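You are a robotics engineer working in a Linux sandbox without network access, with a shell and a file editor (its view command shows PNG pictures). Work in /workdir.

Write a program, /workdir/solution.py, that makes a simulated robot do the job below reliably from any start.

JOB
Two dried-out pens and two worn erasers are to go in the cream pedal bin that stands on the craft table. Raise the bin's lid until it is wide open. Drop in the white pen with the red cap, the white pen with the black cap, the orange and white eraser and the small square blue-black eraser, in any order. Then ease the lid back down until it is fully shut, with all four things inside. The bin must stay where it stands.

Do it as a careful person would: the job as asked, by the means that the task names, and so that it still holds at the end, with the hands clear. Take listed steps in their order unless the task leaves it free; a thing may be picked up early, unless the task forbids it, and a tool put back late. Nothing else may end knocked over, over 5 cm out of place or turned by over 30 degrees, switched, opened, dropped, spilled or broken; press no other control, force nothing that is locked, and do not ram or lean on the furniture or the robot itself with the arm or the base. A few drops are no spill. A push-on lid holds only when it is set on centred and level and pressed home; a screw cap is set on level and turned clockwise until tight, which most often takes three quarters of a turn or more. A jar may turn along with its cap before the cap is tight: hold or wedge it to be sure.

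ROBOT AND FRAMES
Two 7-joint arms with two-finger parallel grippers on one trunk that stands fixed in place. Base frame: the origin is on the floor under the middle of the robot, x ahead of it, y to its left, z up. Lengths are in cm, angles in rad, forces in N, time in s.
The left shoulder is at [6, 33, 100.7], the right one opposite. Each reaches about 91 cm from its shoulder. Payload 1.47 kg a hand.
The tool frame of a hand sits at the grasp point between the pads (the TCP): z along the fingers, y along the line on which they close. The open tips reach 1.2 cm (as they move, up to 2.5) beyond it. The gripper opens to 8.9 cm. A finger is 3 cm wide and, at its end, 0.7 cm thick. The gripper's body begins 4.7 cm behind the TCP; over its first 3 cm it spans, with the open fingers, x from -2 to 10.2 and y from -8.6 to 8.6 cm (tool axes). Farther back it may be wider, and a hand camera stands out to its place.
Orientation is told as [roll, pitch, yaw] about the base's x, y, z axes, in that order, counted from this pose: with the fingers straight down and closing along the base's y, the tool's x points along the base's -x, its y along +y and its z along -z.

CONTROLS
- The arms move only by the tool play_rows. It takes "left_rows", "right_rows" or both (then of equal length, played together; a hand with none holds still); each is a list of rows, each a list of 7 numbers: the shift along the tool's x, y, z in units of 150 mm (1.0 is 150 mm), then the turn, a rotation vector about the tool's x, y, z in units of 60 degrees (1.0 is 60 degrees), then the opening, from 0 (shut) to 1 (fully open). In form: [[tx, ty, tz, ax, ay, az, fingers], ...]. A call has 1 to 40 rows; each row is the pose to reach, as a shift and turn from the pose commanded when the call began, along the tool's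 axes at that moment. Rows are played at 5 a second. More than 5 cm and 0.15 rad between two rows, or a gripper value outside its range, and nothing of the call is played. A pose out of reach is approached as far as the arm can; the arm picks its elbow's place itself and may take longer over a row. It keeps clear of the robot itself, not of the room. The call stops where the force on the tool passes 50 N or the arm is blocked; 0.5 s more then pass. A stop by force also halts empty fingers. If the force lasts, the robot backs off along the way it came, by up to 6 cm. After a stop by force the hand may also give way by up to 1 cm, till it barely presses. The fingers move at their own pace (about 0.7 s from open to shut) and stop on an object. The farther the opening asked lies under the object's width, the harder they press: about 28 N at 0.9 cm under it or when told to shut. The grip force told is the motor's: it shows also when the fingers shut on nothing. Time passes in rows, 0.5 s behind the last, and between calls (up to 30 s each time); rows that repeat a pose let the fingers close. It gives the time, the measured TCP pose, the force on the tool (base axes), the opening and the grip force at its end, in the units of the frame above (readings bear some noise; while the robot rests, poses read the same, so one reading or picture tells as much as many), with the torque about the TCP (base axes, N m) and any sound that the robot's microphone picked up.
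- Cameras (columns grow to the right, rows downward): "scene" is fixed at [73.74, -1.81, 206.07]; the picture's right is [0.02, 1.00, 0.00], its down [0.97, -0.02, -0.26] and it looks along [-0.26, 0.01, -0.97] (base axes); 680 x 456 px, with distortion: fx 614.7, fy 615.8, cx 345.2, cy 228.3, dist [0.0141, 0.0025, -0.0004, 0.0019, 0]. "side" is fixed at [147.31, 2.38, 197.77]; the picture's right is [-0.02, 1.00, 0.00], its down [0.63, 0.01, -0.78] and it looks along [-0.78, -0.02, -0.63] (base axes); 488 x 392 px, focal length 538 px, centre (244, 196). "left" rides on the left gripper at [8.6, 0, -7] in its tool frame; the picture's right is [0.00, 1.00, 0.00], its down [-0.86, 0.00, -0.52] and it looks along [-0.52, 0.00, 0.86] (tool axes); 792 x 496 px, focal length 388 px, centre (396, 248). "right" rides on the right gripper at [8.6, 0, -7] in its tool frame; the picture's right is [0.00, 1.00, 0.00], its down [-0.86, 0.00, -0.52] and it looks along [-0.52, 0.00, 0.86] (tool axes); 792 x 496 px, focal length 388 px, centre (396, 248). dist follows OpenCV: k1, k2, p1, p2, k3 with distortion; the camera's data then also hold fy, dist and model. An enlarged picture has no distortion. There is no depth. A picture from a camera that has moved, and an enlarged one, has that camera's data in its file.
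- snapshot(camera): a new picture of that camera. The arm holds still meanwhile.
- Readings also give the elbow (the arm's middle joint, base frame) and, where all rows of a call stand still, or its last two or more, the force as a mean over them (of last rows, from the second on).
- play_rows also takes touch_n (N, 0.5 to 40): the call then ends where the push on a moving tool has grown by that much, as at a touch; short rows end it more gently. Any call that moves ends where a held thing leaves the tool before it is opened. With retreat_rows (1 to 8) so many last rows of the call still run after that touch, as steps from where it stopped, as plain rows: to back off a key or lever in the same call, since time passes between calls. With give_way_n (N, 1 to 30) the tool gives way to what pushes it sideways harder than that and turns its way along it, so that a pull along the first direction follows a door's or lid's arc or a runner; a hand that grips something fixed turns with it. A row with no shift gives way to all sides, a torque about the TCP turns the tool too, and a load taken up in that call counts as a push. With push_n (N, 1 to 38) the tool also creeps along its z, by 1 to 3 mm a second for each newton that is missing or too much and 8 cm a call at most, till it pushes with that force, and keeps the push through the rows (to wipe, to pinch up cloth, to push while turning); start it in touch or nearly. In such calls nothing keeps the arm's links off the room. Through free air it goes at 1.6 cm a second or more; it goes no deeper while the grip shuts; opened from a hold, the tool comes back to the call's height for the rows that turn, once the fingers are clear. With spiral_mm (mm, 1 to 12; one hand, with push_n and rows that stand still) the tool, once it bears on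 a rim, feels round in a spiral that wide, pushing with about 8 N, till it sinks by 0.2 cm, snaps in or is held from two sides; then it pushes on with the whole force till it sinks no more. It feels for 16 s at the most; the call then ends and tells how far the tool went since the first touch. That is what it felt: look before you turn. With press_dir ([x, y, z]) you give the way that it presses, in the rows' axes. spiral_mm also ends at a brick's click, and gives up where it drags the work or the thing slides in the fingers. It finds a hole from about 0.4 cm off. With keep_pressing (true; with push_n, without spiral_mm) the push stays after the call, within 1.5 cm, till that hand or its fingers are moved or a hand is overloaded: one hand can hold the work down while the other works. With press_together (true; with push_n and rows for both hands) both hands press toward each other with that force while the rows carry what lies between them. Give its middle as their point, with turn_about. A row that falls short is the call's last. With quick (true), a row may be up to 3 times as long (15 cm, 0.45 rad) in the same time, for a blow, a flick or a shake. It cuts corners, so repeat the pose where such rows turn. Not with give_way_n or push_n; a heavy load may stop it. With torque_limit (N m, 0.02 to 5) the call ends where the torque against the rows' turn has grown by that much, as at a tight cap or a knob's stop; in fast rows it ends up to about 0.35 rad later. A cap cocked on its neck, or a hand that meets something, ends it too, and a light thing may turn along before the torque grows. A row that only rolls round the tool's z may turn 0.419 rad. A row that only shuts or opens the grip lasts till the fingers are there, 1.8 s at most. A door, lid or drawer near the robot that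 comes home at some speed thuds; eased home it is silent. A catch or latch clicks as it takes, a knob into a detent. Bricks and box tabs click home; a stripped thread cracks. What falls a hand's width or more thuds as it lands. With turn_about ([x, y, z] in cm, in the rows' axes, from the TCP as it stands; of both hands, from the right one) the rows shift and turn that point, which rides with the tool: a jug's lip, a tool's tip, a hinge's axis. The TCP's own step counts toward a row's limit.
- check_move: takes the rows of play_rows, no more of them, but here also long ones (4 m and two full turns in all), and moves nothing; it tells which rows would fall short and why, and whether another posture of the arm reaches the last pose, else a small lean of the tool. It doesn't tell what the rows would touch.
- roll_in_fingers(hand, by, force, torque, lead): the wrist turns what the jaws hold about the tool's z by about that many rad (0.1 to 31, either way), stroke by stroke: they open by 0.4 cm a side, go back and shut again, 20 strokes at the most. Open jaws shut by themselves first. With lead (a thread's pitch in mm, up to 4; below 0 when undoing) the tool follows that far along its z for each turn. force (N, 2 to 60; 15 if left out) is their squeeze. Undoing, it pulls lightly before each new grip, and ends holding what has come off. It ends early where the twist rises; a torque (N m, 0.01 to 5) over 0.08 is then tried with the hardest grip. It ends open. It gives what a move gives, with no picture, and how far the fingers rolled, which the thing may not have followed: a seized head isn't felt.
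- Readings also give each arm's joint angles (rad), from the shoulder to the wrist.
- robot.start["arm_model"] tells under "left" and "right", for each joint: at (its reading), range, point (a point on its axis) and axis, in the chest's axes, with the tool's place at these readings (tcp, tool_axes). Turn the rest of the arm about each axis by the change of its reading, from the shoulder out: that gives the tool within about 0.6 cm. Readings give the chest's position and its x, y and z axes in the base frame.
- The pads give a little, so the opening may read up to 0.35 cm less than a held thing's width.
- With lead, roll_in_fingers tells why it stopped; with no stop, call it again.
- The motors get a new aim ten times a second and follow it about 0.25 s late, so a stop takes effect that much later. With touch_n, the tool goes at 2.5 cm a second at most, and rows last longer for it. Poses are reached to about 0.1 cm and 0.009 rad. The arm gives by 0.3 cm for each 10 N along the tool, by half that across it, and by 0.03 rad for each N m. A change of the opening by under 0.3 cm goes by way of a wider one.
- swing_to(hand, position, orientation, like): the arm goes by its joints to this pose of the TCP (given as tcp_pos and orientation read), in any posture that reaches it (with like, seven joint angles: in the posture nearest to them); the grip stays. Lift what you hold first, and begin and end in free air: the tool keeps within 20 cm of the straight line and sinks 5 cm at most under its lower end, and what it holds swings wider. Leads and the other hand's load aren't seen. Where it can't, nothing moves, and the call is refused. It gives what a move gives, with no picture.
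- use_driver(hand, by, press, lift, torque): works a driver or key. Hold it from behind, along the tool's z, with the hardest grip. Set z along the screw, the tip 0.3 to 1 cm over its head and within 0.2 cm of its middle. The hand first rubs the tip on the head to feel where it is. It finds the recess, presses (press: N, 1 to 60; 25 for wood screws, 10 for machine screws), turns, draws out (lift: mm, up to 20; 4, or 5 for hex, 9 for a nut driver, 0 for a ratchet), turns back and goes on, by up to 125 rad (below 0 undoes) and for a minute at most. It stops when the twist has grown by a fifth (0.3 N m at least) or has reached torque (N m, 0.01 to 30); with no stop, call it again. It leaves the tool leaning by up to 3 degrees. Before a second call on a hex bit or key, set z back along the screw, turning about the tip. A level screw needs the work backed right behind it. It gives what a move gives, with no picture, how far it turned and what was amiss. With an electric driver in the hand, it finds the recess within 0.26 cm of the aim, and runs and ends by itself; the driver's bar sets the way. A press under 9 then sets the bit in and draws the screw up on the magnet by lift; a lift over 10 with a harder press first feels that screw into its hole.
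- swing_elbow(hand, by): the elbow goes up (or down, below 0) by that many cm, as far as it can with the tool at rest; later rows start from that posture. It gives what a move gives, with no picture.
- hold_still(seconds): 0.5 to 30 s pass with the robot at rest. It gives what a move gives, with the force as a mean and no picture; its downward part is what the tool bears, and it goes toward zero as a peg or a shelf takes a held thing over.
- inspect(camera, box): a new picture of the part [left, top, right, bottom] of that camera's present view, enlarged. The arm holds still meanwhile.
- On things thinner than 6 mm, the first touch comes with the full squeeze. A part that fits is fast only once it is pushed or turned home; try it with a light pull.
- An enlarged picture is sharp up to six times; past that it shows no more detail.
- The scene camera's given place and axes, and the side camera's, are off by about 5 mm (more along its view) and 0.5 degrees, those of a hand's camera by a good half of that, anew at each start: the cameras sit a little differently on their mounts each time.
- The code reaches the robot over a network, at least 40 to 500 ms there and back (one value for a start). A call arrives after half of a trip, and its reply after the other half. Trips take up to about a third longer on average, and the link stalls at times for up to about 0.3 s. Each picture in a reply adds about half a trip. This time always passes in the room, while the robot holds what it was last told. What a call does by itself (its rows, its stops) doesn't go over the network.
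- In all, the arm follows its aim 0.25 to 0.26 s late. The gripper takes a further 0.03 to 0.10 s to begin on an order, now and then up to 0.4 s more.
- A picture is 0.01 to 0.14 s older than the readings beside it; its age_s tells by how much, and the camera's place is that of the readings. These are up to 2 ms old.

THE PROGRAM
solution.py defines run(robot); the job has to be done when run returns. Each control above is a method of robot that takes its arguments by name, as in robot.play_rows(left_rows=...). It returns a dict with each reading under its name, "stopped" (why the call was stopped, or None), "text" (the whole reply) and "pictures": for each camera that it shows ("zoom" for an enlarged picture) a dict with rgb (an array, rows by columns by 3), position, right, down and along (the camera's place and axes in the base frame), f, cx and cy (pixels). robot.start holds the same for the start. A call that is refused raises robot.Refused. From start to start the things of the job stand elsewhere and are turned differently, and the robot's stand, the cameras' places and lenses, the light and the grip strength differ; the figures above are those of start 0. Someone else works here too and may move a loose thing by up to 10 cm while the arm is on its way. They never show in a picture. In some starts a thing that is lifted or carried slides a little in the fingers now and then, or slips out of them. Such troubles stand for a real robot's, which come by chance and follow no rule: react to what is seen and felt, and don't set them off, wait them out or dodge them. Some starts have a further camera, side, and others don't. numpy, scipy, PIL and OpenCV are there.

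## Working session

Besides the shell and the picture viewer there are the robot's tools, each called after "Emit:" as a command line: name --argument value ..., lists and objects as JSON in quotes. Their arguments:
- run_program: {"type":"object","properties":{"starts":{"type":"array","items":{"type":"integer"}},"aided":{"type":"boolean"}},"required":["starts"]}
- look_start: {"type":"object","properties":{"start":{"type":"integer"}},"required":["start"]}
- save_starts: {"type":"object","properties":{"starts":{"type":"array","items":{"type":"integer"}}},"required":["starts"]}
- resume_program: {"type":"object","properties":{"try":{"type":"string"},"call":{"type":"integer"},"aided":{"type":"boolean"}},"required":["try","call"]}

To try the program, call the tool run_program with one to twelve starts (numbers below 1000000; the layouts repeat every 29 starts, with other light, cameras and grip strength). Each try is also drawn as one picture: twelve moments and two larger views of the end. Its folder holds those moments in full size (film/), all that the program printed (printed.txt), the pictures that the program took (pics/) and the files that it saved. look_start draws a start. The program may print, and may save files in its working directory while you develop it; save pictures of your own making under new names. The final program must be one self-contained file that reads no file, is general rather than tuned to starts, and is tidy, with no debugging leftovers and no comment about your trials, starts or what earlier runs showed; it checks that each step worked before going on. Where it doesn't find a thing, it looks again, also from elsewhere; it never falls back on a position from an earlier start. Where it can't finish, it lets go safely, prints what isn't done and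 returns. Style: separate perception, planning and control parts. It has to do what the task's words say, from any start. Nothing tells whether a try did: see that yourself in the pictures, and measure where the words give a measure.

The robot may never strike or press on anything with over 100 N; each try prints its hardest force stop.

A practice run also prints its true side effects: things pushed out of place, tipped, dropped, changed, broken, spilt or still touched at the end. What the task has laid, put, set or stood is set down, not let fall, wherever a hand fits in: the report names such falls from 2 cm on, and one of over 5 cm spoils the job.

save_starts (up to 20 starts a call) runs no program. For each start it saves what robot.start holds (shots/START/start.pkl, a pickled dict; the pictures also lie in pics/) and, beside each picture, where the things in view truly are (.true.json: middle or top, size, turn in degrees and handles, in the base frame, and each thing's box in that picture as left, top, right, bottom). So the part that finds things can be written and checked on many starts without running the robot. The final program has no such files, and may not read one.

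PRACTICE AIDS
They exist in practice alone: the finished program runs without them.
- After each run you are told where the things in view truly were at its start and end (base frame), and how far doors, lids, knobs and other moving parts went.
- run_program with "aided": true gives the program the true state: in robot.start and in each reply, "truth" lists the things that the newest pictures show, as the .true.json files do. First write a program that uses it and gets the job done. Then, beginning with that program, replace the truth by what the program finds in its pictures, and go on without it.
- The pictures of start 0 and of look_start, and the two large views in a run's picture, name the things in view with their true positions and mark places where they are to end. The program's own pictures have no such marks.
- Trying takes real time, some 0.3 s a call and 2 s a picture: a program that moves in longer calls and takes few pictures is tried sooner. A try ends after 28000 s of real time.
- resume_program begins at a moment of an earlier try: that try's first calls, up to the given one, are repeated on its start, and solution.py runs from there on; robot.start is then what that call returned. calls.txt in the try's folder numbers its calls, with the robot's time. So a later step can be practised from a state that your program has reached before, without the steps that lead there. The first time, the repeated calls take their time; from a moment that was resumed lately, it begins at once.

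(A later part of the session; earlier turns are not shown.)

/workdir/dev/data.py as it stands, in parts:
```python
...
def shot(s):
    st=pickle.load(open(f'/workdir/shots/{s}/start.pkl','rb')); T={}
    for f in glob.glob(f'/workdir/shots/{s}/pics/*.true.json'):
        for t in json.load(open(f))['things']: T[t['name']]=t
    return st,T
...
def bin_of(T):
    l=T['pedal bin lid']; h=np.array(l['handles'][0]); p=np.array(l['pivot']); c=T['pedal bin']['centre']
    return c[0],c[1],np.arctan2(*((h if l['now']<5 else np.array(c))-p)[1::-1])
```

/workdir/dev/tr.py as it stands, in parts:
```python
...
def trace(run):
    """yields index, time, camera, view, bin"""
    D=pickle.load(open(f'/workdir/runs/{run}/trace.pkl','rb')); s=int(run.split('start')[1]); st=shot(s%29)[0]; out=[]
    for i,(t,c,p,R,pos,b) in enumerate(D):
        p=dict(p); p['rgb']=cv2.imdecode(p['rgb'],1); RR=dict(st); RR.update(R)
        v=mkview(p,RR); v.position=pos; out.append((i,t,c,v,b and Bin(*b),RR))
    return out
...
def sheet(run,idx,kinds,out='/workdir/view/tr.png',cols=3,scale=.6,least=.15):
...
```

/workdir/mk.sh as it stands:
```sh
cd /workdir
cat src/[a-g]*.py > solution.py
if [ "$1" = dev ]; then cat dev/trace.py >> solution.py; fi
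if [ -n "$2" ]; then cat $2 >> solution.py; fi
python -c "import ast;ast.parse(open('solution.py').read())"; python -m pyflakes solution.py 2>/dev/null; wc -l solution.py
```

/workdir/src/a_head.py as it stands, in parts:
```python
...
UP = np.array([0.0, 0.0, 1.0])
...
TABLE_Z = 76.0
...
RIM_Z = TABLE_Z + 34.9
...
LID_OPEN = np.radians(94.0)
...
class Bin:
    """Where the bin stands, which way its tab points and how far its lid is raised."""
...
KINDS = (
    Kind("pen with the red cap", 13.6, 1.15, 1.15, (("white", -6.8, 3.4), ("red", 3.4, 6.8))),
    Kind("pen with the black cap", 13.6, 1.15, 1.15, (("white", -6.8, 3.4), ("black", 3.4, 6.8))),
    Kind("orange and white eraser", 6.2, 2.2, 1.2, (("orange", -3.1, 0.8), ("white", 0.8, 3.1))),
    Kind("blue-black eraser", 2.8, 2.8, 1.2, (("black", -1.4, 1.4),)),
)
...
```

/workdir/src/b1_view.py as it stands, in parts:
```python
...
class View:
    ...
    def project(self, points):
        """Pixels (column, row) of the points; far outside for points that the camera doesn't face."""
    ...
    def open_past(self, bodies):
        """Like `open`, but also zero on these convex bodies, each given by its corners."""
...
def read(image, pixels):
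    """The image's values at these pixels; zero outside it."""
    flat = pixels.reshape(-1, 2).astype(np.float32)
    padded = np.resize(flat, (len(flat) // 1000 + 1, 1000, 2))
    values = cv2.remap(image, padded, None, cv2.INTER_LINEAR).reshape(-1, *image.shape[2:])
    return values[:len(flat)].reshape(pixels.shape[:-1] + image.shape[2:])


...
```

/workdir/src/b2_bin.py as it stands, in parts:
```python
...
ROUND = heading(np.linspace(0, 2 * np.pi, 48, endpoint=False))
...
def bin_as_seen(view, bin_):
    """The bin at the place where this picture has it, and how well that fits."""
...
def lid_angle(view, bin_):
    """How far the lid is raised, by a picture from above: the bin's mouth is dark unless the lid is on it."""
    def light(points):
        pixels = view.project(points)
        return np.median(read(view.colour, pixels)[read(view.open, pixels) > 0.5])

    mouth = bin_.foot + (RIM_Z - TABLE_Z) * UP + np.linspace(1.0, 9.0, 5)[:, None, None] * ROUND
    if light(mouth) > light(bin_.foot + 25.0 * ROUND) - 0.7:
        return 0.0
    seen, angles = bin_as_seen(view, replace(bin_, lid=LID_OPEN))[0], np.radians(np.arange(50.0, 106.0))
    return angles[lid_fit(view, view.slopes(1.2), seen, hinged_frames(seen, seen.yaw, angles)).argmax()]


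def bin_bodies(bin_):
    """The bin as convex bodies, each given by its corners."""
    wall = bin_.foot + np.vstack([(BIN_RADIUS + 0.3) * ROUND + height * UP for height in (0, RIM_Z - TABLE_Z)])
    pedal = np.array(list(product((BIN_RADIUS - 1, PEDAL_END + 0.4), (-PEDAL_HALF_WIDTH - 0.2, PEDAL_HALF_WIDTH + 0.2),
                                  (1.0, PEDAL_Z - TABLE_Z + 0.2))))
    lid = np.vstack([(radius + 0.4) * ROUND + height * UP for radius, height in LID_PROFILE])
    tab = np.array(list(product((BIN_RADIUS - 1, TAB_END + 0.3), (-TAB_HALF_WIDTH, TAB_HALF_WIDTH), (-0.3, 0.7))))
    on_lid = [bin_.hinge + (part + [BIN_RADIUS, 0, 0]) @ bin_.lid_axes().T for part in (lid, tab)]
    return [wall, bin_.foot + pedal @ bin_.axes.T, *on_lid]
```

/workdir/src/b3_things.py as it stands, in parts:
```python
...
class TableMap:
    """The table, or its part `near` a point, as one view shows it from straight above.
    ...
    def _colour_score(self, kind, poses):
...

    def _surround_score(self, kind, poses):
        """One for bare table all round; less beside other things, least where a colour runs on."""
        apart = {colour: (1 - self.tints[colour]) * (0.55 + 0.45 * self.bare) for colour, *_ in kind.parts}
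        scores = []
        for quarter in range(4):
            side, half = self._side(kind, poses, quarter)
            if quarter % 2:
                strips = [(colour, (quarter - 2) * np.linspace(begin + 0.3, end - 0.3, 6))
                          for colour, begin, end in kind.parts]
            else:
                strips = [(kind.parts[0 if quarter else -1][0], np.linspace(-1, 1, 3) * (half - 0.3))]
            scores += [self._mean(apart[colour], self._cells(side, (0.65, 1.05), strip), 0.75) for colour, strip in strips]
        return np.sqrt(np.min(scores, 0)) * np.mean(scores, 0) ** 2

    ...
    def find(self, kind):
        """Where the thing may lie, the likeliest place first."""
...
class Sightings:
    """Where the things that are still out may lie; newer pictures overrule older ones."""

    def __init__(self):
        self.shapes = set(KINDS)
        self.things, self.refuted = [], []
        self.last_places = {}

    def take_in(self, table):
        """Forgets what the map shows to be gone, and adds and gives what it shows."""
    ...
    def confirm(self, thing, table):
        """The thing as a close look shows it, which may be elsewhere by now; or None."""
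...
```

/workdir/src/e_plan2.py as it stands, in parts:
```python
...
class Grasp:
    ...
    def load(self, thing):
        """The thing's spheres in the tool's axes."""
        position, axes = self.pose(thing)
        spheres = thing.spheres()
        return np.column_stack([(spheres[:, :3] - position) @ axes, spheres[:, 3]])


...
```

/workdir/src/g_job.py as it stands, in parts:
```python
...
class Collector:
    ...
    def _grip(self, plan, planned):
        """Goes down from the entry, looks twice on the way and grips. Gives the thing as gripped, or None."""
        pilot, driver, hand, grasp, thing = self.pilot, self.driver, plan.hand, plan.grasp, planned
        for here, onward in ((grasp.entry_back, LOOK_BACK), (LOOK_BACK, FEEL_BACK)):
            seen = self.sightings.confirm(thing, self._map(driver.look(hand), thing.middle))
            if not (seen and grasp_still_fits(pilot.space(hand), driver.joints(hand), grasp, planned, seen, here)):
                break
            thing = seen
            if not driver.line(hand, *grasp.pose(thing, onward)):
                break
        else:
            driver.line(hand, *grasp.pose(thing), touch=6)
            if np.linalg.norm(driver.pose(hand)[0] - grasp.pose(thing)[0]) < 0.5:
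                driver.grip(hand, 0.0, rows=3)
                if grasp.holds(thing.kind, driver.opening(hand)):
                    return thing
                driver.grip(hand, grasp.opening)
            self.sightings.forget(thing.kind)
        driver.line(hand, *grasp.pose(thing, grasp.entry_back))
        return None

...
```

Emit:
run_program --starts '[61,62,63,64,65,66,67,68]'

```text
start 61: the program ran to its end; ended at 294 s after 118 calls; force stops 0; side effects: none; picture: runs/020_start61/film.png
truly, at the start (base frame, cm): pedal bin lid middle [53.7, 4.9, 112.3], turned to -0.0 degrees (shut 0.0, open 94.0); eraser middle [44.4, 42.0, 76.6], turned 177.0 degrees; pedal bin middle [53.8, 4.9, 93.2], turned -85.0 degrees; navy eraser block middle [45.9, -31.1, 76.6], turned 143.0 degrees; black fine liner middle [37.1, -19.7, 76.6], turned 0.0 degrees; red fine liner middle [36.0, 31.4, 76.6], turned 0.0 degrees
truly, at the end (base frame, cm): pedal bin lid middle [53.7, 4.9, 112.3], turned to -0.0 degrees (shut 0.0, open 94.0); eraser middle [54.0, 6.5, 79.0], turned -34.0 degrees; pedal bin middle [53.8, 4.9, 93.2], turned -85.0 degrees; navy eraser block middle [50.6, 8.2, 79.8], turned -163.0 degrees; black fine liner middle [49.7, 4.7, 79.0], turned 27.0 degrees; red fine liner middle [58.2, 1.9, 79.0], turned 153.0 degrees
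truly, parts that move: pedal bin lid turns from 0 (shut) to 94 (open) degrees: -0 at the start, -0 to 94 on the way, -0 at the end; pedal turns from 0 (shut) to 6 (open) degrees: -0 at the start, -0 to -0 on the way, -0 at the end; stamping platform lid turns from 0 (shut) to 115 (open) degrees: -0.2 at the start, -0.2 to -0.2 on the way, -0.2 at the end
L(45,4) L(45,4) BIN 53.96 5.07 yaw 186.2 (+90: -83.8) n=6 
ARC left c1.7 0>94 t=73 seen 95 
red ca t=83 (35.9 31.8 90 s1.00) 0.3/s1.00 0.1/s1.00 r c2.0/0.3 w1.13 <thud> 
black  t=118 (37.2 -19.0 90 s1.00) 0.2/s0.95 0.1/s0.82 l c1.6/0.0 w1.11 <thud> 
orange t=157 (44.4 42.2 174 s1.00) 0.2/s1.00 0.1/s1.00 l c2.4/0.3 w2.17 <thud> 
blue-b t=200 (46.1 -30.9 54 s0.87) 0.3/s0.85 0.1/s0.89 l c1.7/0.3 w2.79 <thud> <thud> 
ARC left c1.2 94>0 t=284 seen 0 Done: all four things are in the bin and its lid is shut.
cpu 22 t 294

start 62: the program ran to its end; ended at 305 s after 123 calls; force stops 0; side effects: none; picture: runs/020_start62/film.png
truly, at the start (base frame, cm): pedal bin lid middle [51.1, -0.5, 112.3], turned to -0.0 degrees (shut 0.0, open 94.0); eraser middle [41.4, 34.3, 76.6], turned 127.0 degrees; pedal bin middle [51.1, -0.4, 93.2], turned 0.0 degrees; navy eraser block middle [42.6, -19.9, 76.6], turned -39.0 degrees; black fine liner middle [32.1, -24.7, 76.6], turned 0.0 degrees; red fine liner middle [31.0, 26.4, 76.6], turned 0.0 degrees
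truly, at the end (base frame, cm): pedal bin lid middle [51.1, -0.5, 112.3], turned to -0.0 degrees (shut 0.0, open 94.0); eraser middle [57.4, 5.1, 79.0], turned -80.0 degrees; pedal bin middle [51.1, -0.4, 93.2], turned 0.0 degrees; navy eraser block middle [53.1, -0.5, 79.0], turned 173.0 degrees; black fine liner middle [47.5, -0.7, 79.0], turned -25.0 degrees; red fine liner middle [46.7, 0.5, 79.0], turned -23.0 degrees
truly, parts that move: pedal bin lid turns from 0 (shut) to 94 (open) degrees: -0 at the start, -0 to 94 on the way, -0 at the end; pedal turns from 0 (shut) to 6 (open) degrees: -0 at the start, -0 to -0 on the way, -0 at the end; stamping platform lid turns from 0 (shut) to 115 (open) degrees: -0.2 at the start, -0.2 to -0.2 on the way, -0.2 at the end; heat tool switch slides from 0 (shut) to 8 (open) mm: 0 at the start, 0 to 0 on the way, 0 at the end; stamp cleaner pump slides from 0 (shut) to 6 (open) mm: -0 at the start, -0 to -0 on the way, -0 at the end
L(51,-9) L(51,-9) BIN 51.05 -0.21 yaw 269.4 (+90: -0.6) n=6 
ARC left c0.8 0>94 t=66 seen 95 
red ca t=84 (31.0 26.6 89 s1.00) 0.3/s1.00 0.1/s1.00 r c1.9/0.3 w1.12 <thud> 
black  t=120 (32.2 -24.1 89 s1.00) 0.4/s0.99 0.1/s0.98 r c2.4/0.3 w1.12 <thud> 
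orange t=149 (41.5 34.2 126 s1.00) 0.7/s0.99 0.0/s0.95 l c2.8/0.3 w2.20 <thud> 
blue-b t=191 (42.5 -19.7 53 s0.67) 0.3/s0.72 0.0/s0.79 r c2.4/0.0 w2.84 <thud> <thud> 
ARC left c0.7 94>0 t=293 seen 0 Done: all four things are in the bin and its lid is shut.
cpu 22 t 305

start 63: the program ran to its end; ended at 363 s after 127 calls; force stops 0; side effects: none; picture: runs/020_start63/film.png
truly, at the start (base frame, cm): pedal bin lid middle [53.2, -11.2, 112.3], turned to -0.0 degrees (shut 0.0, open 94.0); eraser middle [44.9, 31.3, 76.6], turned -4.0 degrees; pedal bin middle [53.3, -11.2, 93.2], turned -83.0 degrees; navy eraser block middle [56.4, -34.4, 76.6], turned 66.0 degrees; black fine liner middle [37.1, -24.7, 76.6], turned 0.0 degrees; red fine liner middle [36.0, 26.4, 76.6], turned 0.0 degrees
truly, at the end (base frame, cm): pedal bin lid middle [53.2, -11.2, 112.3], turned to -0.0 degrees (shut 0.0, open 94.0); eraser middle [51.2, -9.0, 79.6], turned -54.0 degrees; pedal bin middle [53.3, -11.2, 93.2], turned -83.0 degrees; navy eraser block middle [46.7, -4.1, 79.0], turned -45.0 degrees; red fine liner middle [51.7, -12.1, 79.0], turned 125.0 degrees
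truly, parts that move: pedal bin lid turns from 0 (shut) to 94 (open) degrees: -0 at the start, -0 to 94 on the way, -0 at the end; pedal turns from 0 (shut) to 6 (open) degrees: -0 at the start, -0 to -0 on the way, -0 at the end; heat tool switch slides from 0 (shut) to 8 (open) mm: 0 at the start, 0 to 0 on the way, 0 at the end; stamp cleaner pump slides from 0 (shut) to 6 (open) mm: -0 at the start, -0 to -0 on the way, -0 at the end; stamping platform lid turns from 0 (shut) to 115 (open) degrees: -0.2 at the start, -0.2 to -0.2 on the way, -0.2 at the end; seal press lever turns from 24 (shut) to 0 (open) degrees: 24 at the start, 24 to 24 on the way, 24 at the end
L(45,-12) L(45,-12) BIN 53.53 -11.16 yaw 187.8 (+90: -82.2) n=6 
ARC left c2.1 0>94 t=77 seen 92 
red ca t=90 (36.2 26.9 90 s1.00) 0.3/s1.00 0.1/s1.00 r c2.1/0.3 w1.12 <thud> 
black  t=130 (37.4 -24.3 88 s0.64) 0.2/s0.60 0.1/s0.54 r c2.0/0.0 w1.11 <thud> 
orange t=168 (45.4 31.2 -2 s1.00) 0.4/s1.00 0.1/s0.99 l c2.7/0.3 NOGRIP AFAR 
orange t=204 (38.4 30.7 1 s0.98) 0.8/s1.00 0.1/s0.99 l c2.5/0.0 w2.22 <thud> 
blue-b t=248 (56.6 -34.2 67 s0.67) 0.4/s0.90 0.0/s0.90 r c1.4/0.0 w2.77 <thud> <thud> 
ARC left c1.7 94>0 t=350 seen 0 Done: all four things are in the bin and its lid is shut.
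cpu 26 t 362

start 64: the program ran to its end; ended at 281 s after 108 calls; force stops 0; side effects: none; picture: runs/020_start64/film.png
truly, at the start (base frame, cm): pedal bin lid middle [50.8, -4.8, 112.3], turned to -0.0 degrees (shut 0.0, open 94.0); eraser middle [32.0, -0.7, 76.6], turned 151.0 degrees; pedal bin middle [50.8, -4.7, 93.2], turned 9.0 degrees; navy eraser block middle [42.8, -28.7, 76.6], turned -174.0 degrees; black fine liner middle [37.1, -29.7, 76.6], turned 0.0 degrees; red fine liner middle [36.0, 21.4, 76.6], turned 0.0 degrees
truly, at the end (base frame, cm): pedal bin lid middle [50.8, -4.8, 112.3], turned to -0.0 degrees (shut 0.0, open 94.0); eraser middle [52.7, -11.7, 79.0], turned -72.0 degrees; pedal bin middle [50.8, -4.7, 93.2], turned 9.0 degrees; navy eraser block middle [51.3, -7.0, 79.8], turned -137.0 degrees; black fine liner middle [48.6, -10.1, 79.0], turned 31.0 degrees; red fine liner middle [52.8, -2.3, 79.0], turned 103.0 degrees
truly, parts that move: pedal bin lid turns from 0 (shut) to 94 (open) degrees: -0 at the start, -0 to 94 on the way, -0 at the end; stamping platform lid turns from 0 (shut) to 115 (open) degrees: -0.2 at the start, -0.2 to -0.2 on the way, -0.2 at the end; pedal turns from 0 (shut) to 6 (open) degrees: -0 at the start, -0 to -0 on the way, -0 at the end; heat tool switch slides from 0 (shut) to 8 (open) mm: 0 at the start, 0 to 0 on the way, 0 at the end; stamp cleaner pump slides from 0 (shut) to 6 (open) mm: -0 at the start, -0 to -0 on the way, -0 at the end
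L(53,-13) L(52,-13) BIN 50.84 -4.85 yaw 279.3 (+90: 9.3) n=6 
ARC left c1.2 0>94 t=65 seen 92 
red ca t=80 (36.2 21.7 90 s1.00) 0.2/s0.92 0.0/s0.87 l c3.8/0.0 w1.12 <thud> 
black  t=116 (37.2 -29.3 89 s1.00) 0.1/s1.00 0.0/s0.97 r c4.0/2.4 w1.12 <thud> 
orange t=156 (32.3 -0.6 145 s0.85) 0.4/s0.90 0.1/s0.87 r c1.6/0.3 w2.22 <thud> 
blue-b t=187 (42.9 -28.8 6 s0.82) 0.2/s0.87 0.0/s0.83 r c1.1/0.3 w2.81 <thud> <thud> 
ARC left c0.7 94>0 t=268 seen 0 Done: all four things are in the bin and its lid is shut.
cpu 19 t 281

start 65: the program ran to its end; ended at 341 s after 144 calls; force stops 0; side effects: none; picture: runs/020_start65/film.png
truly, at the start (base frame, cm): pedal bin lid middle [56.5, -1.4, 112.3], turned to -0.0 degrees (shut 0.0, open 94.0); eraser middle [48.1, 24.5, 76.6], turned -116.0 degrees; pedal bin middle [56.4, -1.4, 93.2], turned 87.0 degrees; navy eraser block middle [53.9, -36.1, 76.6], turned 130.0 degrees; black fine liner middle [37.1, -24.7, 76.6], turned 0.0 degrees; red fine liner middle [36.0, 26.4, 76.6], turned 0.0 degrees
truly, at the end (base frame, cm): pedal bin lid middle [56.5, -1.4, 112.3], turned to -0.0 degrees (shut 0.0, open 94.0); eraser middle [58.5, -2.7, 79.0], turned -54.0 degrees; pedal bin middle [56.4, -1.4, 93.2], turned 87.0 degrees; navy eraser block middle [61.7, 1.9, 79.0], turned -148.0 degrees; black fine liner middle [53.7, -1.4, 79.0], turned 1.0 degrees; red fine liner middle [64.4, -1.9, 79.0], turned 173.0 degrees
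truly, parts that move: pedal bin lid turns from 0 (shut) to 94 (open) degrees: -0 at the start, -0 to 94 on the way, -0 at the end; pedal turns from 0 (shut) to 6 (open) degrees: -0 at the start, -0 to -0 on the way, -0 at the end; stamping platform lid turns from 0 (shut) to 115 (open) degrees: -0.2 at the start, -0.2 to -0.2 on the way, -0.2 at the end; embossing machine crank turns from 0 (shut) to 360 (open) degrees: 0 at the start, 0 to 0 on the way, 0 at the end; heat tool switch slides from 0 (shut) to 8 (open) mm: 0 at the start, 0 to 0 on the way, 0 at the end; stamp cleaner pump slides from 0 (shut) to 6 (open) mm: -0 at the start, -0 to -0 on the way, -0 at the end; seal press lever turns from 24 (shut) to 0 (open) degrees: 24 at the start, 24 to 24 on the way, 24 at the end; tag punch lever turns from 24 (shut) to 0 (open) degrees: 24 at the start, 24 to 24 on the way, 24 at the end
L(65,-2) L(65,-2) BIN 56.46 -1.29 yaw 357.1 (+90: 87.1) n=6 
ARC left c1.0 0>94 t=67 seen 94 
red ca t=78 (36.0 26.5 90 s1.00) 0.3/s0.93 0.1/s0.89 l c3.5/0.0 w1.14 
  NOTARR t=101 left stopped in row 12 (left hand): the held thing left the tool; the commanded pose is now the measured one [-1.1 21.7 -0.9] [-0.2, 1.0, -0.3] w0.00 <thud> NOTRAVEL left True NOTIN [56. 25. 76.] AFAR 
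red ca t=106 (55.7 47.1 -115 s0.91) 0.8/s0.93 0.2/s0.94 l c21.0/6.0 w1.15 <thud> 
black  t=146 (36.5 -23.9 90 s0.94) 1.0/s1.00 0.1/s0.99 r c3.1/0.0 w1.12 <thud> 
orange t=188 (47.5 25.1 -117 s0.99) 0.9/s1.00 0.1/s0.99 l c3.4/0.3 w2.19 <thud> 
blue-b t=229 (54.1 -36.0 41 s0.91) 0.1/s0.69 0.0/s0.77 r c3.0/0.0 w2.79 <thud> <thud> 
ARC right c0.6 94>0 t=328 seen 0 Done: all four things are in the bin and its lid is shut.
cpu 21 t 340

start 66: the program ran to its end; ended at 352 s after 157 calls; force stops 0; side effects: none; picture: runs/020_start66/film.png
truly, at the start (base frame, cm): pedal bin lid middle [56.9, -6.1, 112.3], turned to -0.0 degrees (shut 0.0, open 94.0); eraser middle [43.8, 36.0, 76.6], turned 78.0 degrees; pedal bin middle [56.8, -6.1, 93.2], turned 103.0 degrees; navy eraser block middle [60.3, -41.4, 76.6], turned 173.0 degrees; black fine liner middle [42.1, -29.7, 76.6], turned 0.0 degrees; red fine liner middle [41.0, 21.4, 76.6], turned 0.0 degrees
truly, at the end (base frame, cm): pedal bin lid middle [56.9, -6.1, 112.3], turned to -0.0 degrees (shut 0.0, open 94.0); eraser middle [59.8, -4.3, 79.0], turned -65.0 degrees; pedal bin middle [56.8, -6.1, 93.2], turned 103.0 degrees; navy eraser block middle [57.5, -5.2, 79.6], turned -141.0 degrees; black fine liner middle [64.4, -6.2, 79.0], turned 8.0 degrees; red fine liner middle [57.4, -7.9, 79.0], turned -125.0 degrees
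truly, parts that move: pedal bin lid turns from 0 (shut) to 94 (open) degrees: -0 at the start, -0 to 94 on the way, -0 at the end; pedal turns from 0 (shut) to 6 (open) degrees: -0 at the start, -0 to -0 on the way, -0 at the end; heat tool switch slides from 0 (shut) to 8 (open) mm: 0 at the start, 0 to 0 on the way, 0 at the end; stamping platform lid turns from 0 (shut) to 115 (open) degrees: -0.2 at the start, -0.2 to -0.2 on the way, -0.2 at the end; seal press lever turns from 24 (shut) to 0 (open) degrees: 24 at the start, 24 to 24 on the way, 24 at the end; tag punch lever turns from 24 (shut) to 0 (open) degrees: 24 at the start, 24 to 24 on the way, 24 at the end; stamp cleaner pump slides from 0 (shut) to 6 (open) mm: -0 at the start, -0 to -0 on the way, -0 at the end
L(65,-4) L(65,-4) BIN 56.77 -6.09 yaw 13.0 (+90: 103.0) n=6 
ARC left c0.8 0>94 t=88 seen 89 
red ca t=101 (40.7 21.9 90 s1.00) 0.2/s0.91 0.1/s0.96 l c2.9/0.0 w1.13 <thud> 
black  t=135 (42.3 -29.3 89 s1.00) 0.4/s1.00 0.1/s1.00 r c3.9/0.0 w1.13 <thud> 
orange t=186 (43.6 36.3 78 s1.00) 0.4/s1.00 0.1/s1.00 l c2.9/0.0 w2.19 <thud> 
blue-b t=240 (60.2 -41.6 -7 s0.89) 0.2/s0.70 0.0/s0.88 r c4.2/0.0 w2.80 <thud> <thud> 
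ARC left c0.7 94>0 t=340 seen 0 Done: all four things are in the bin and its lid is shut.
cpu 20 t 352

start 67: the program ran to its end; ended at 284 s after 114 calls; force stops 0; side effects: none; picture: runs/020_start67/film.png
truly, at the start (base frame, cm): pedal bin lid middle [51.8, -11.7, 112.3], turned to -0.0 degrees (shut 0.0, open 94.0); eraser middle [37.4, 33.4, 76.6], turned 83.0 degrees; pedal bin middle [51.8, -11.6, 93.2], turned -1.0 degrees; navy eraser block middle [38.5, -32.4, 76.6], turned 81.0 degrees; black fine liner middle [32.1, -24.7, 76.6], turned 0.0 degrees; red fine liner middle [31.0, 26.4, 76.6], turned 0.0 degrees
truly, at the end (base frame, cm): pedal bin lid middle [51.8, -11.7, 112.3], turned to -0.0 degrees (shut 0.0, open 94.0); eraser middle [55.1, -18.9, 79.0], turned 117.0 degrees; pedal bin middle [51.8, -11.6, 93.2], turned -1.0 degrees; navy eraser block middle [56.5, -15.6, 79.5], turned -68.0 degrees; black fine liner middle [52.7, -6.3, 79.8], turned -145.0 degrees; red fine liner middle [51.3, -8.8, 79.0], turned -81.0 degrees
truly, parts that move: pedal bin lid turns from 0 (shut) to 94 (open) degrees: -0 at the start, -0 to 94 on the way, -0 at the end; pedal turns from 0 (shut) to 6 (open) degrees: -0 at the start, -0 to -0 on the way, -0 at the end; stamp cleaner pump slides from 0 (shut) to 6 (open) mm: -0 at the start, -0 to -0 on the way, -0 at the end; heat tool switch slides from 0 (shut) to 8 (open) mm: 0 at the start, 0 to 0 on the way, 0 at the end; stamping platform lid turns from 0 (shut) to 115 (open) degrees: -0.2 at the start, -0.2 to -0.2 on the way, -0.2 at the end
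L(52,-20) L(52,-20) BIN 51.74 -11.75 yaw 268.7 (+90: -1.3) n=6 
ARC left c1.0 0>94 t=66 seen 95 
red ca t=80 (31.3 26.7 90 s1.00) 0.2/s1.00 0.1/s1.00 r c1.9/0.3 w1.10 <thud> 
black  t=116 (32.0 -24.1 89 s1.00) 0.7/s1.00 0.1/s0.99 r c2.6/0.3 w1.11 <thud> 
orange t=152 (37.7 33.5 84 s1.00) 0.3/s1.00 0.1/s1.00 r c5.1/0.3 w2.19 <thud> 
blue-b t=189 (38.6 -32.6 -7 s0.91) 0.4/s0.90 0.1/s0.83 r c1.4/0.3 w2.83 <thud> <thud> 
ARC left c0.7 94>0 t=271 seen 0 Done: all four things are in the bin and its lid is shut.
cpu 19 t 284

start 68: the program ran to its end; ended at 350 s after 148 calls; force stops 0; side effects: none; picture: runs/020_start68/film.png
truly, at the start (base frame, cm): pedal bin lid middle [49.8, -10.3, 112.3], turned to -0.0 degrees (shut 0.0, open 94.0); eraser middle [43.4, 10.4, 76.6], turned -7.0 degrees; pedal bin middle [49.8, -10.4, 93.2], turned -165.0 degrees; navy eraser block middle [28.5, -36.4, 76.6], turned -156.0 degrees; black fine liner middle [32.1, -24.7, 76.6], turned 0.0 degrees; red fine liner middle [31.0, 26.4, 76.6], turned 0.0 degrees
truly, at the end (base frame, cm): pedal bin lid middle [49.8, -10.3, 112.3], turned to -0.0 degrees (shut 0.0, open 94.0); eraser middle [46.0, -11.8, 79.0], turned 14.0 degrees; pedal bin middle [49.8, -10.4, 93.2], turned -165.0 degrees; navy eraser block middle [49.9, -9.5, 80.2], turned -143.0 degrees; black fine liner middle [51.8, -2.9, 79.0], turned 58.0 degrees; red fine liner middle [48.3, -8.4, 79.0], turned -73.0 degrees
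truly, parts that move: pedal bin lid turns from 0 (shut) to 94 (open) degrees: -0 at the start, -0 to 94 on the way, -0 at the end; pedal turns from 0 (shut) to 6 (open) degrees: -0 at the start, -0 to -0 on the way, -0 at the end; heat tool switch slides from 0 (shut) to 8 (open) mm: 0 at the start, 0 to 0 on the way, 0 at the end; stamp cleaner pump slides from 0 (shut) to 6 (open) mm: -0 at the start, -0 to -0 on the way, -0 at the end
L(47,-3) L(47,-2) BIN 49.67 -10.63 yaw 105.3 (+90: -164.7) n=6 
ARC right c0.7 0>94 t=76 seen 93 
red ca t=95 (30.9 26.7 90 s1.00) 0.2/s1.00 0.1/s1.00 r c2.1/0.3 w1.12 <thud> 
black  t=130 (31.9 -24.3 89 s1.00) 0.3/s1.00 0.1/s1.00 l c2.5/0.0 w1.12 <thud> 
orange t=186 (43.5 10.2 -6 s1.00) 0.0/s1.00 0.1/s1.00 r c8.2/1.5 w6.19 <thud> 
blue-b t=229 (28.3 -36.5 23 s0.81) 0.0/s0.76 0.2/s0.65 r c3.0/1.1 w2.81 <thud> 
ARC right c0.5 94>0 t=334 seen 0 Done: all four things are in the bin and its lid is shut.
cpu 24 t 350
```

```bash
cd /workdir/dev && python tr.py 020_start63 020_start65 && python -c "
from tr import *
sheet(['020_start63','020_start65'],[[3,9,10],[10,11,12]],KINDS[:2],least=.3)"
```

```text
020_start63 [(0, 0, 'si'), (1, 0, 'sc'), (2, 0, 'le'), (3, 0, 'ri'), (4, 12, 'ri'), (5, 16, 'ri'), (6, 90, 'sc'), (7, 100, 'ri'), (8, 103, 'ri'), (9, 139, 'ri'), (10, 142, 'ri'), (11, 184, 'le'), (12, 187, 'le'), (13, 204, 'si'), (14, 204, 'sc'), (15, 218, 'le'), (16, 221, 'le'), (17, 267, 'ri'), (18, 270, 'ri'), (19, 303, 'sc'), (20, 362, 'sc')]
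020_start65 [(0, 0, 'si'), (1, 0, 'sc'), (2, 0, 'le'), (3, 0, 'ri'), (4, 13, 'ri'), (5, 27, 'le'), (6, 78, 'sc'), (7, 86, 'le'), (8, 88, 'le'), (9, 106, 'si'), (10, 106, 'sc'), (11, 119, 'le'), (12, 122, 'le'), (13, 163, 'ri'), (14, 165, 'ri'), (15, 204, 'le'), (16, 206, 'le'), (17, 244, 'ri'), (18, 246, 'ri'), (19, 290, 'sc'), (20, 340, 'sc')]Traceback (most recent call last):
  File "<string>", line 3, in <module>
    sheet(['020_start63','020_start65'],[[3,9,10],[10,11,12]],KINDS[:2],least=.3)
    ~~~~~^^^^^^^^^^^^^^^^^^^^^^^^^^^^^^^^^^^^^^^^^^^^^^^^^^^^^^^^^^^^^^^^^^^^^^^^
  File "/workdir/dev/tr.py", line 23, in sheet
    M=TableMap(v,b,front(int(r.split('start')[1])%29),o if c in HANDS and t>0 else None)
  File "<string>", line 502, in __init__
  File "<string>", line 426, in bin_bodies
AttributeError: 'NoneType' object has no attribute 'foot'
```

View /workdir/view/tr.png

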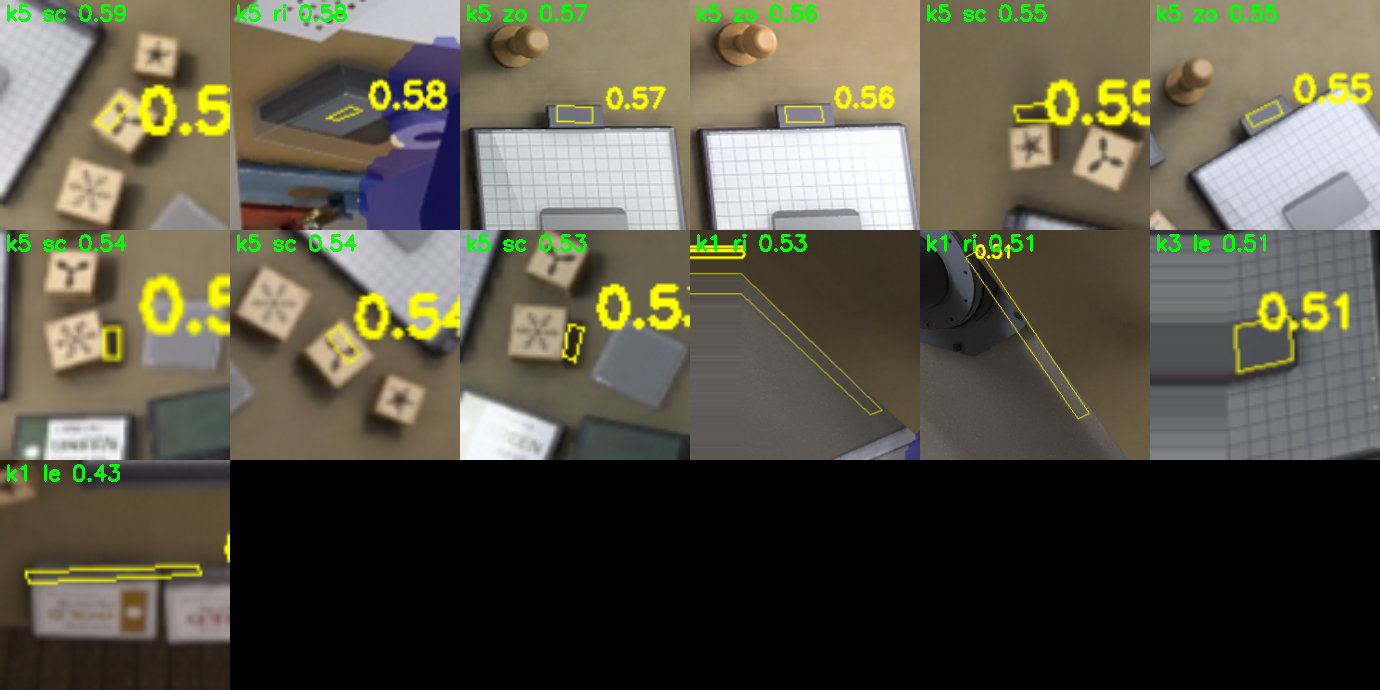

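```bash
cd /workdir/dev && sed -i "s/out.append((i,t,c,v,b and Bin(\*b),RR))/out.append((i,t,c,v,Bin(*b) if b else Bin(*bin_of(shot(s%29)[1])),RR))/" tr.py && python -c "
from tr import *
sheet(['020_start63','020_start65'],[[3,9,10],[10,11,12]],KINDS[:2],least=.3)"
```

```text
(no output)
```

View /workdir/view/tr.png

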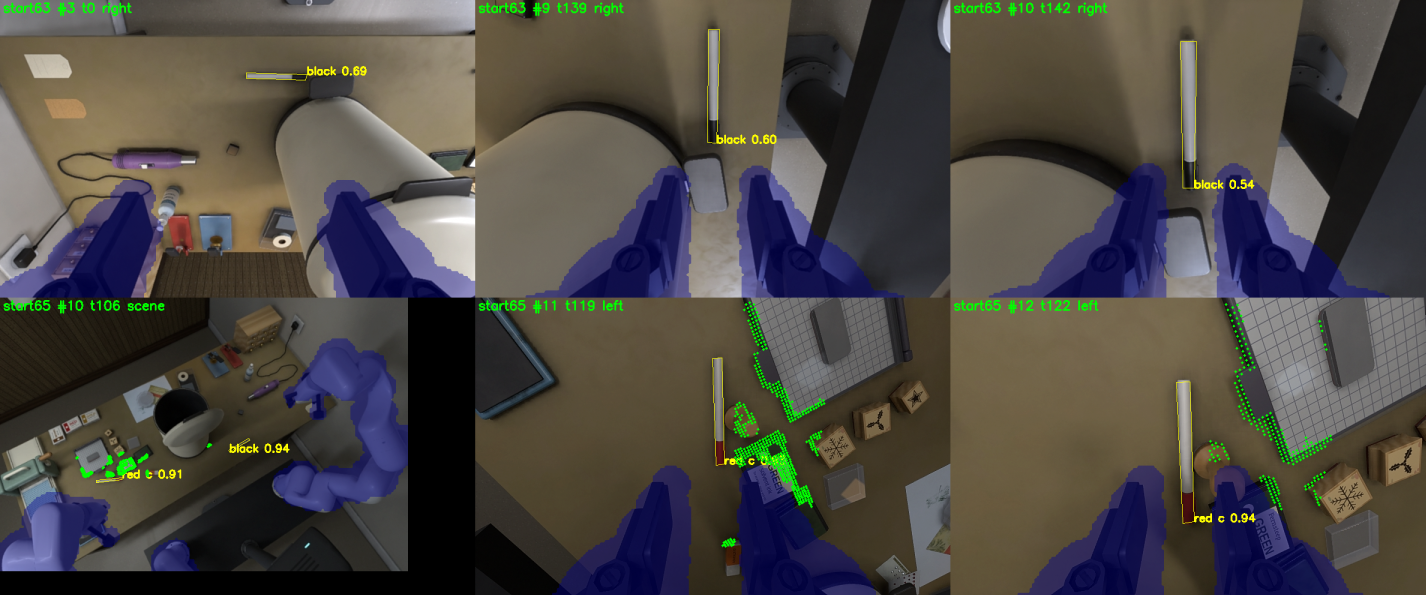

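```bash
cd /workdir/dev && cat > t_x.py <<'EOF'
from tr import *
i,t,c,v,b,R=trace('020_start63')[10]; k=KINDS[1]; M=TableMap(v,b,29.,np.array([37.,-24])); f=M.find(k)[0]; P=np.array([[f.x,f.y,f.yaw]])
print('colour',M._colour_score(k,P),'surround',M._surround_score(k,P))
for s in list(range(40)):
    st,T=shot(s); p=st['pictures']['scene']; b=Bin(*bin_of(T)); d=np.array(p['position'])-b.foot-[0,0,35]
    print(s,np.round(p['position']).astype(int).tolist(),'%.0f'%np.degrees(np.arctan2(np.hypot(*d[:2]),d[2])),'s' if 'side' in st['pictures'] else '-',end=' | ')
for s in range(61,69):
    D=pickle.load(open(f'/workdir/runs/020_start{s}/trace.pkl','rb')); print(s,[np.round(e[2]['position']).astype(int).tolist() for e in D[:2]],end=' | ')
EOF
python t_x.py
```

```text
colour [0.7977637] surround [0.657266]
0 [74, -2, 206] 9 s | 1 [35, 17, 212] 20 s | 2 [63, -10, 210] 7 s | 3 [54, -2, 213] 4 s | 4 [27, 7, 211] 14 s | 5 [24, -5, 214] 16 s | 6 [39, 5, 211] 8 s | 7 [78, -4, 207] 13 s | 8 [57, -28, 214] 12 s | 9 [47, -20, 209] 6 s | 10 [47, -1, 211] 6 s | 11 [30, -6, 215] 15 s | 12 [68, 17, 206] 14 s | 13 [41, 2, 212] 5 s | 14 [55, 1, 214] 5 s | 15 [69, 12, 208] 8 s | 16 [57, 5, 209] 7 s | 17 [74, -29, 213] 8 s | 18 [74, 3, 211] 14 s | 19 [70, -13, 212] 13 s | 20 [54, 3, 213] 6 s | 21 [51, 5, 214] 1 s | 22 [41, 5, 215] 2 s | 23 [5, 7, 206] 27 s | 24 [45, -12, 215] 10 s | 25 [50, -41, 209] 17 s | 26 [79, 1, 206] 7 s | 27 [48, -32, 205] 21 s | 28 [55, 15, 213] 8 s | 29 [38, -5, 209] 12 s | 30 [79, 0, 207] 13 s | 31 [12, 2, 206] 26 s | 32 [29, 1, 213] 14 s | 33 [46, -18, 209] 10 s | 34 [25, -1, 214] 16 s | 35 [10, 2, 207] 23 s | 36 [51, 26, 209] 16 s | 37 [47, -15, 218] 7 s | 38 [29, -14, 211] 13 s | 39 [16, -3, 210] 19 s | 61 [[-6, 45, 193], [42, -23, 210]] | 62 [[-32, 61, 212], [6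, -11, 207]] | 63 [[90, -34, 195], [23, -19, 212]] | 64 [[-10, 74, 212], [32, 15, 210]] | 65 [[120, -6, 173], [12, 12, 209]] | 66 [[127, -23, 173], [52, -32, 214]] | 67 [[86, -25, 193], [31, 10, 211]] | 68 [[-10, -42, 192], [26, 2, 212]] | 
```

```bash
cd /workdir && python - <<'EOF'
def sub(path, old, new, count=1):
    s=open(path).read(); assert s.count(old)>=1, (path, old); open(path,'w').write(s.replace(old,new,count))
sub('src/b2_bin.py','''    def light(points):
        pixels = view.project(points)
        return np.median(read(view.colour, pixels)[read(view.open, pixels) > 0.5])

    mouth = bin_.foot + (RIM_Z - TABLE_Z) * UP + np.linspace(1.0, 9.0, 5)[:, None, None] * ROUND
    if light(mouth) > light(bin_.foot + 25.0 * ROUND) - 0.7:
        return 0.0
    seen, angles = bin_as_seen(view, replace(bin_, lid=LID_OPEN))[0], np.radians(np.arange(50.0, 106.0))
''','''    def light(points):
        pixels = view.project(points)
        return np.median(read(view.colour, pixels)[read(past_lid, pixels) > 0.5])

    raised = replace(bin_, lid=LID_OPEN)
    past_lid = view.open_past(bin_bodies(raised)[2:])
    mouth = bin_.foot + (RIM_Z - TABLE_Z) * UP + np.linspace(2.0, 10.0, 5)[:, None, None] * ROUND
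    if light(mouth) > light(bin_.foot + 25.0 * ROUND) - 0.7:
        return 0.0
    seen, angles = bin_as_seen(view, raised)[0], np.radians(np.arange(50.0, 106.0))
''')
sub('src/b2_bin.py','"""The bin as convex bodies, each given by its corners."""','"""The bin\'s wall, pedal, lid and tab as convex bodies, each given by its corners."""')
sub('src/g_job.py',"self.sightings.confirm(thing, self._map","self.sightings.confirm(planned, self._map")
EOF
cd dev; cat > t_x.py <<'EOF'
from tr import *
for r in sorted(glob.glob('/workdir/runs/0[12]*/trace.pkl')):
    r=r.split('/')[3]; E=[e for e in trace(r) if e[2]=='scene']; o=''
    for i,t,c,v,b,R in E:
        raised=replace(b,lid=LID_OPEN); past=v.open_past(bin_bodies(raised)[2:])
        def light(points):
            px=v.project(points); m=read(past,px)>.5; return np.median(read(v.colour,px)[m]),m.mean()
        m,sh=light(b.foot+(RIM_Z-TABLE_Z)*UP+np.linspace(2,10,5)[:,None,None]*ROUND); o+=' %d(%.1f %.0f%%)'%(np.degrees(lid_angle(v,b)),m-light(b.foot+25*ROUND)[0],sh*100)
    print(r[-2:],o)
EOF
python t_x.py; sh ../mk.sh dev
```

```text
58  0(0.4 84%) 94(-2.2 83%) 94(-2.1 83%) 0(0.4 83%)
59  0(0.5 100%) 94(-1.9 100%) 94(-1.9 100%) 94(-1.9 100%) 94(-1.9 100%) 0(0.5 100%)
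60  0(0.7 100%) 95(-1.9 100%) 95(-1.8 100%) 95(-1.9 100%) 0(0.7 100%)
61  0(0.4 100%) 95(-2.1 100%) 95(-2.2 100%) 0(0.5 100%)
62  0(0.5 100%) 95(-2.2 100%) 94(-2.2 100%) 0(0.5 100%)
63  0(0.5 100%) 92(-2.1 100%) 92(-2.0 100%) 92(-2.0 100%) 0(0.5 100%)
64  0(0.7 100%) 92(-2.2 100%) 92(-2.1 100%) 0(0.7 100%)
65  0(0.7 74%) 94(-1.9 73%) 94(-1.9 73%) 94(-1.9 73%) 0(0.7 73%)
66  0(0.6 100%) 89(-2.2 100%) 89(-2.2 100%) 0(0.6 100%)
67  0(0.5 100%) 95(-1.9 100%) 95(-1.8 100%) 0(0.5 100%)
68  0(0.6 100%) 93(-2.3 100%) 93(-2.3 100%) 0(0.6 100%)
1860 solution.py
```

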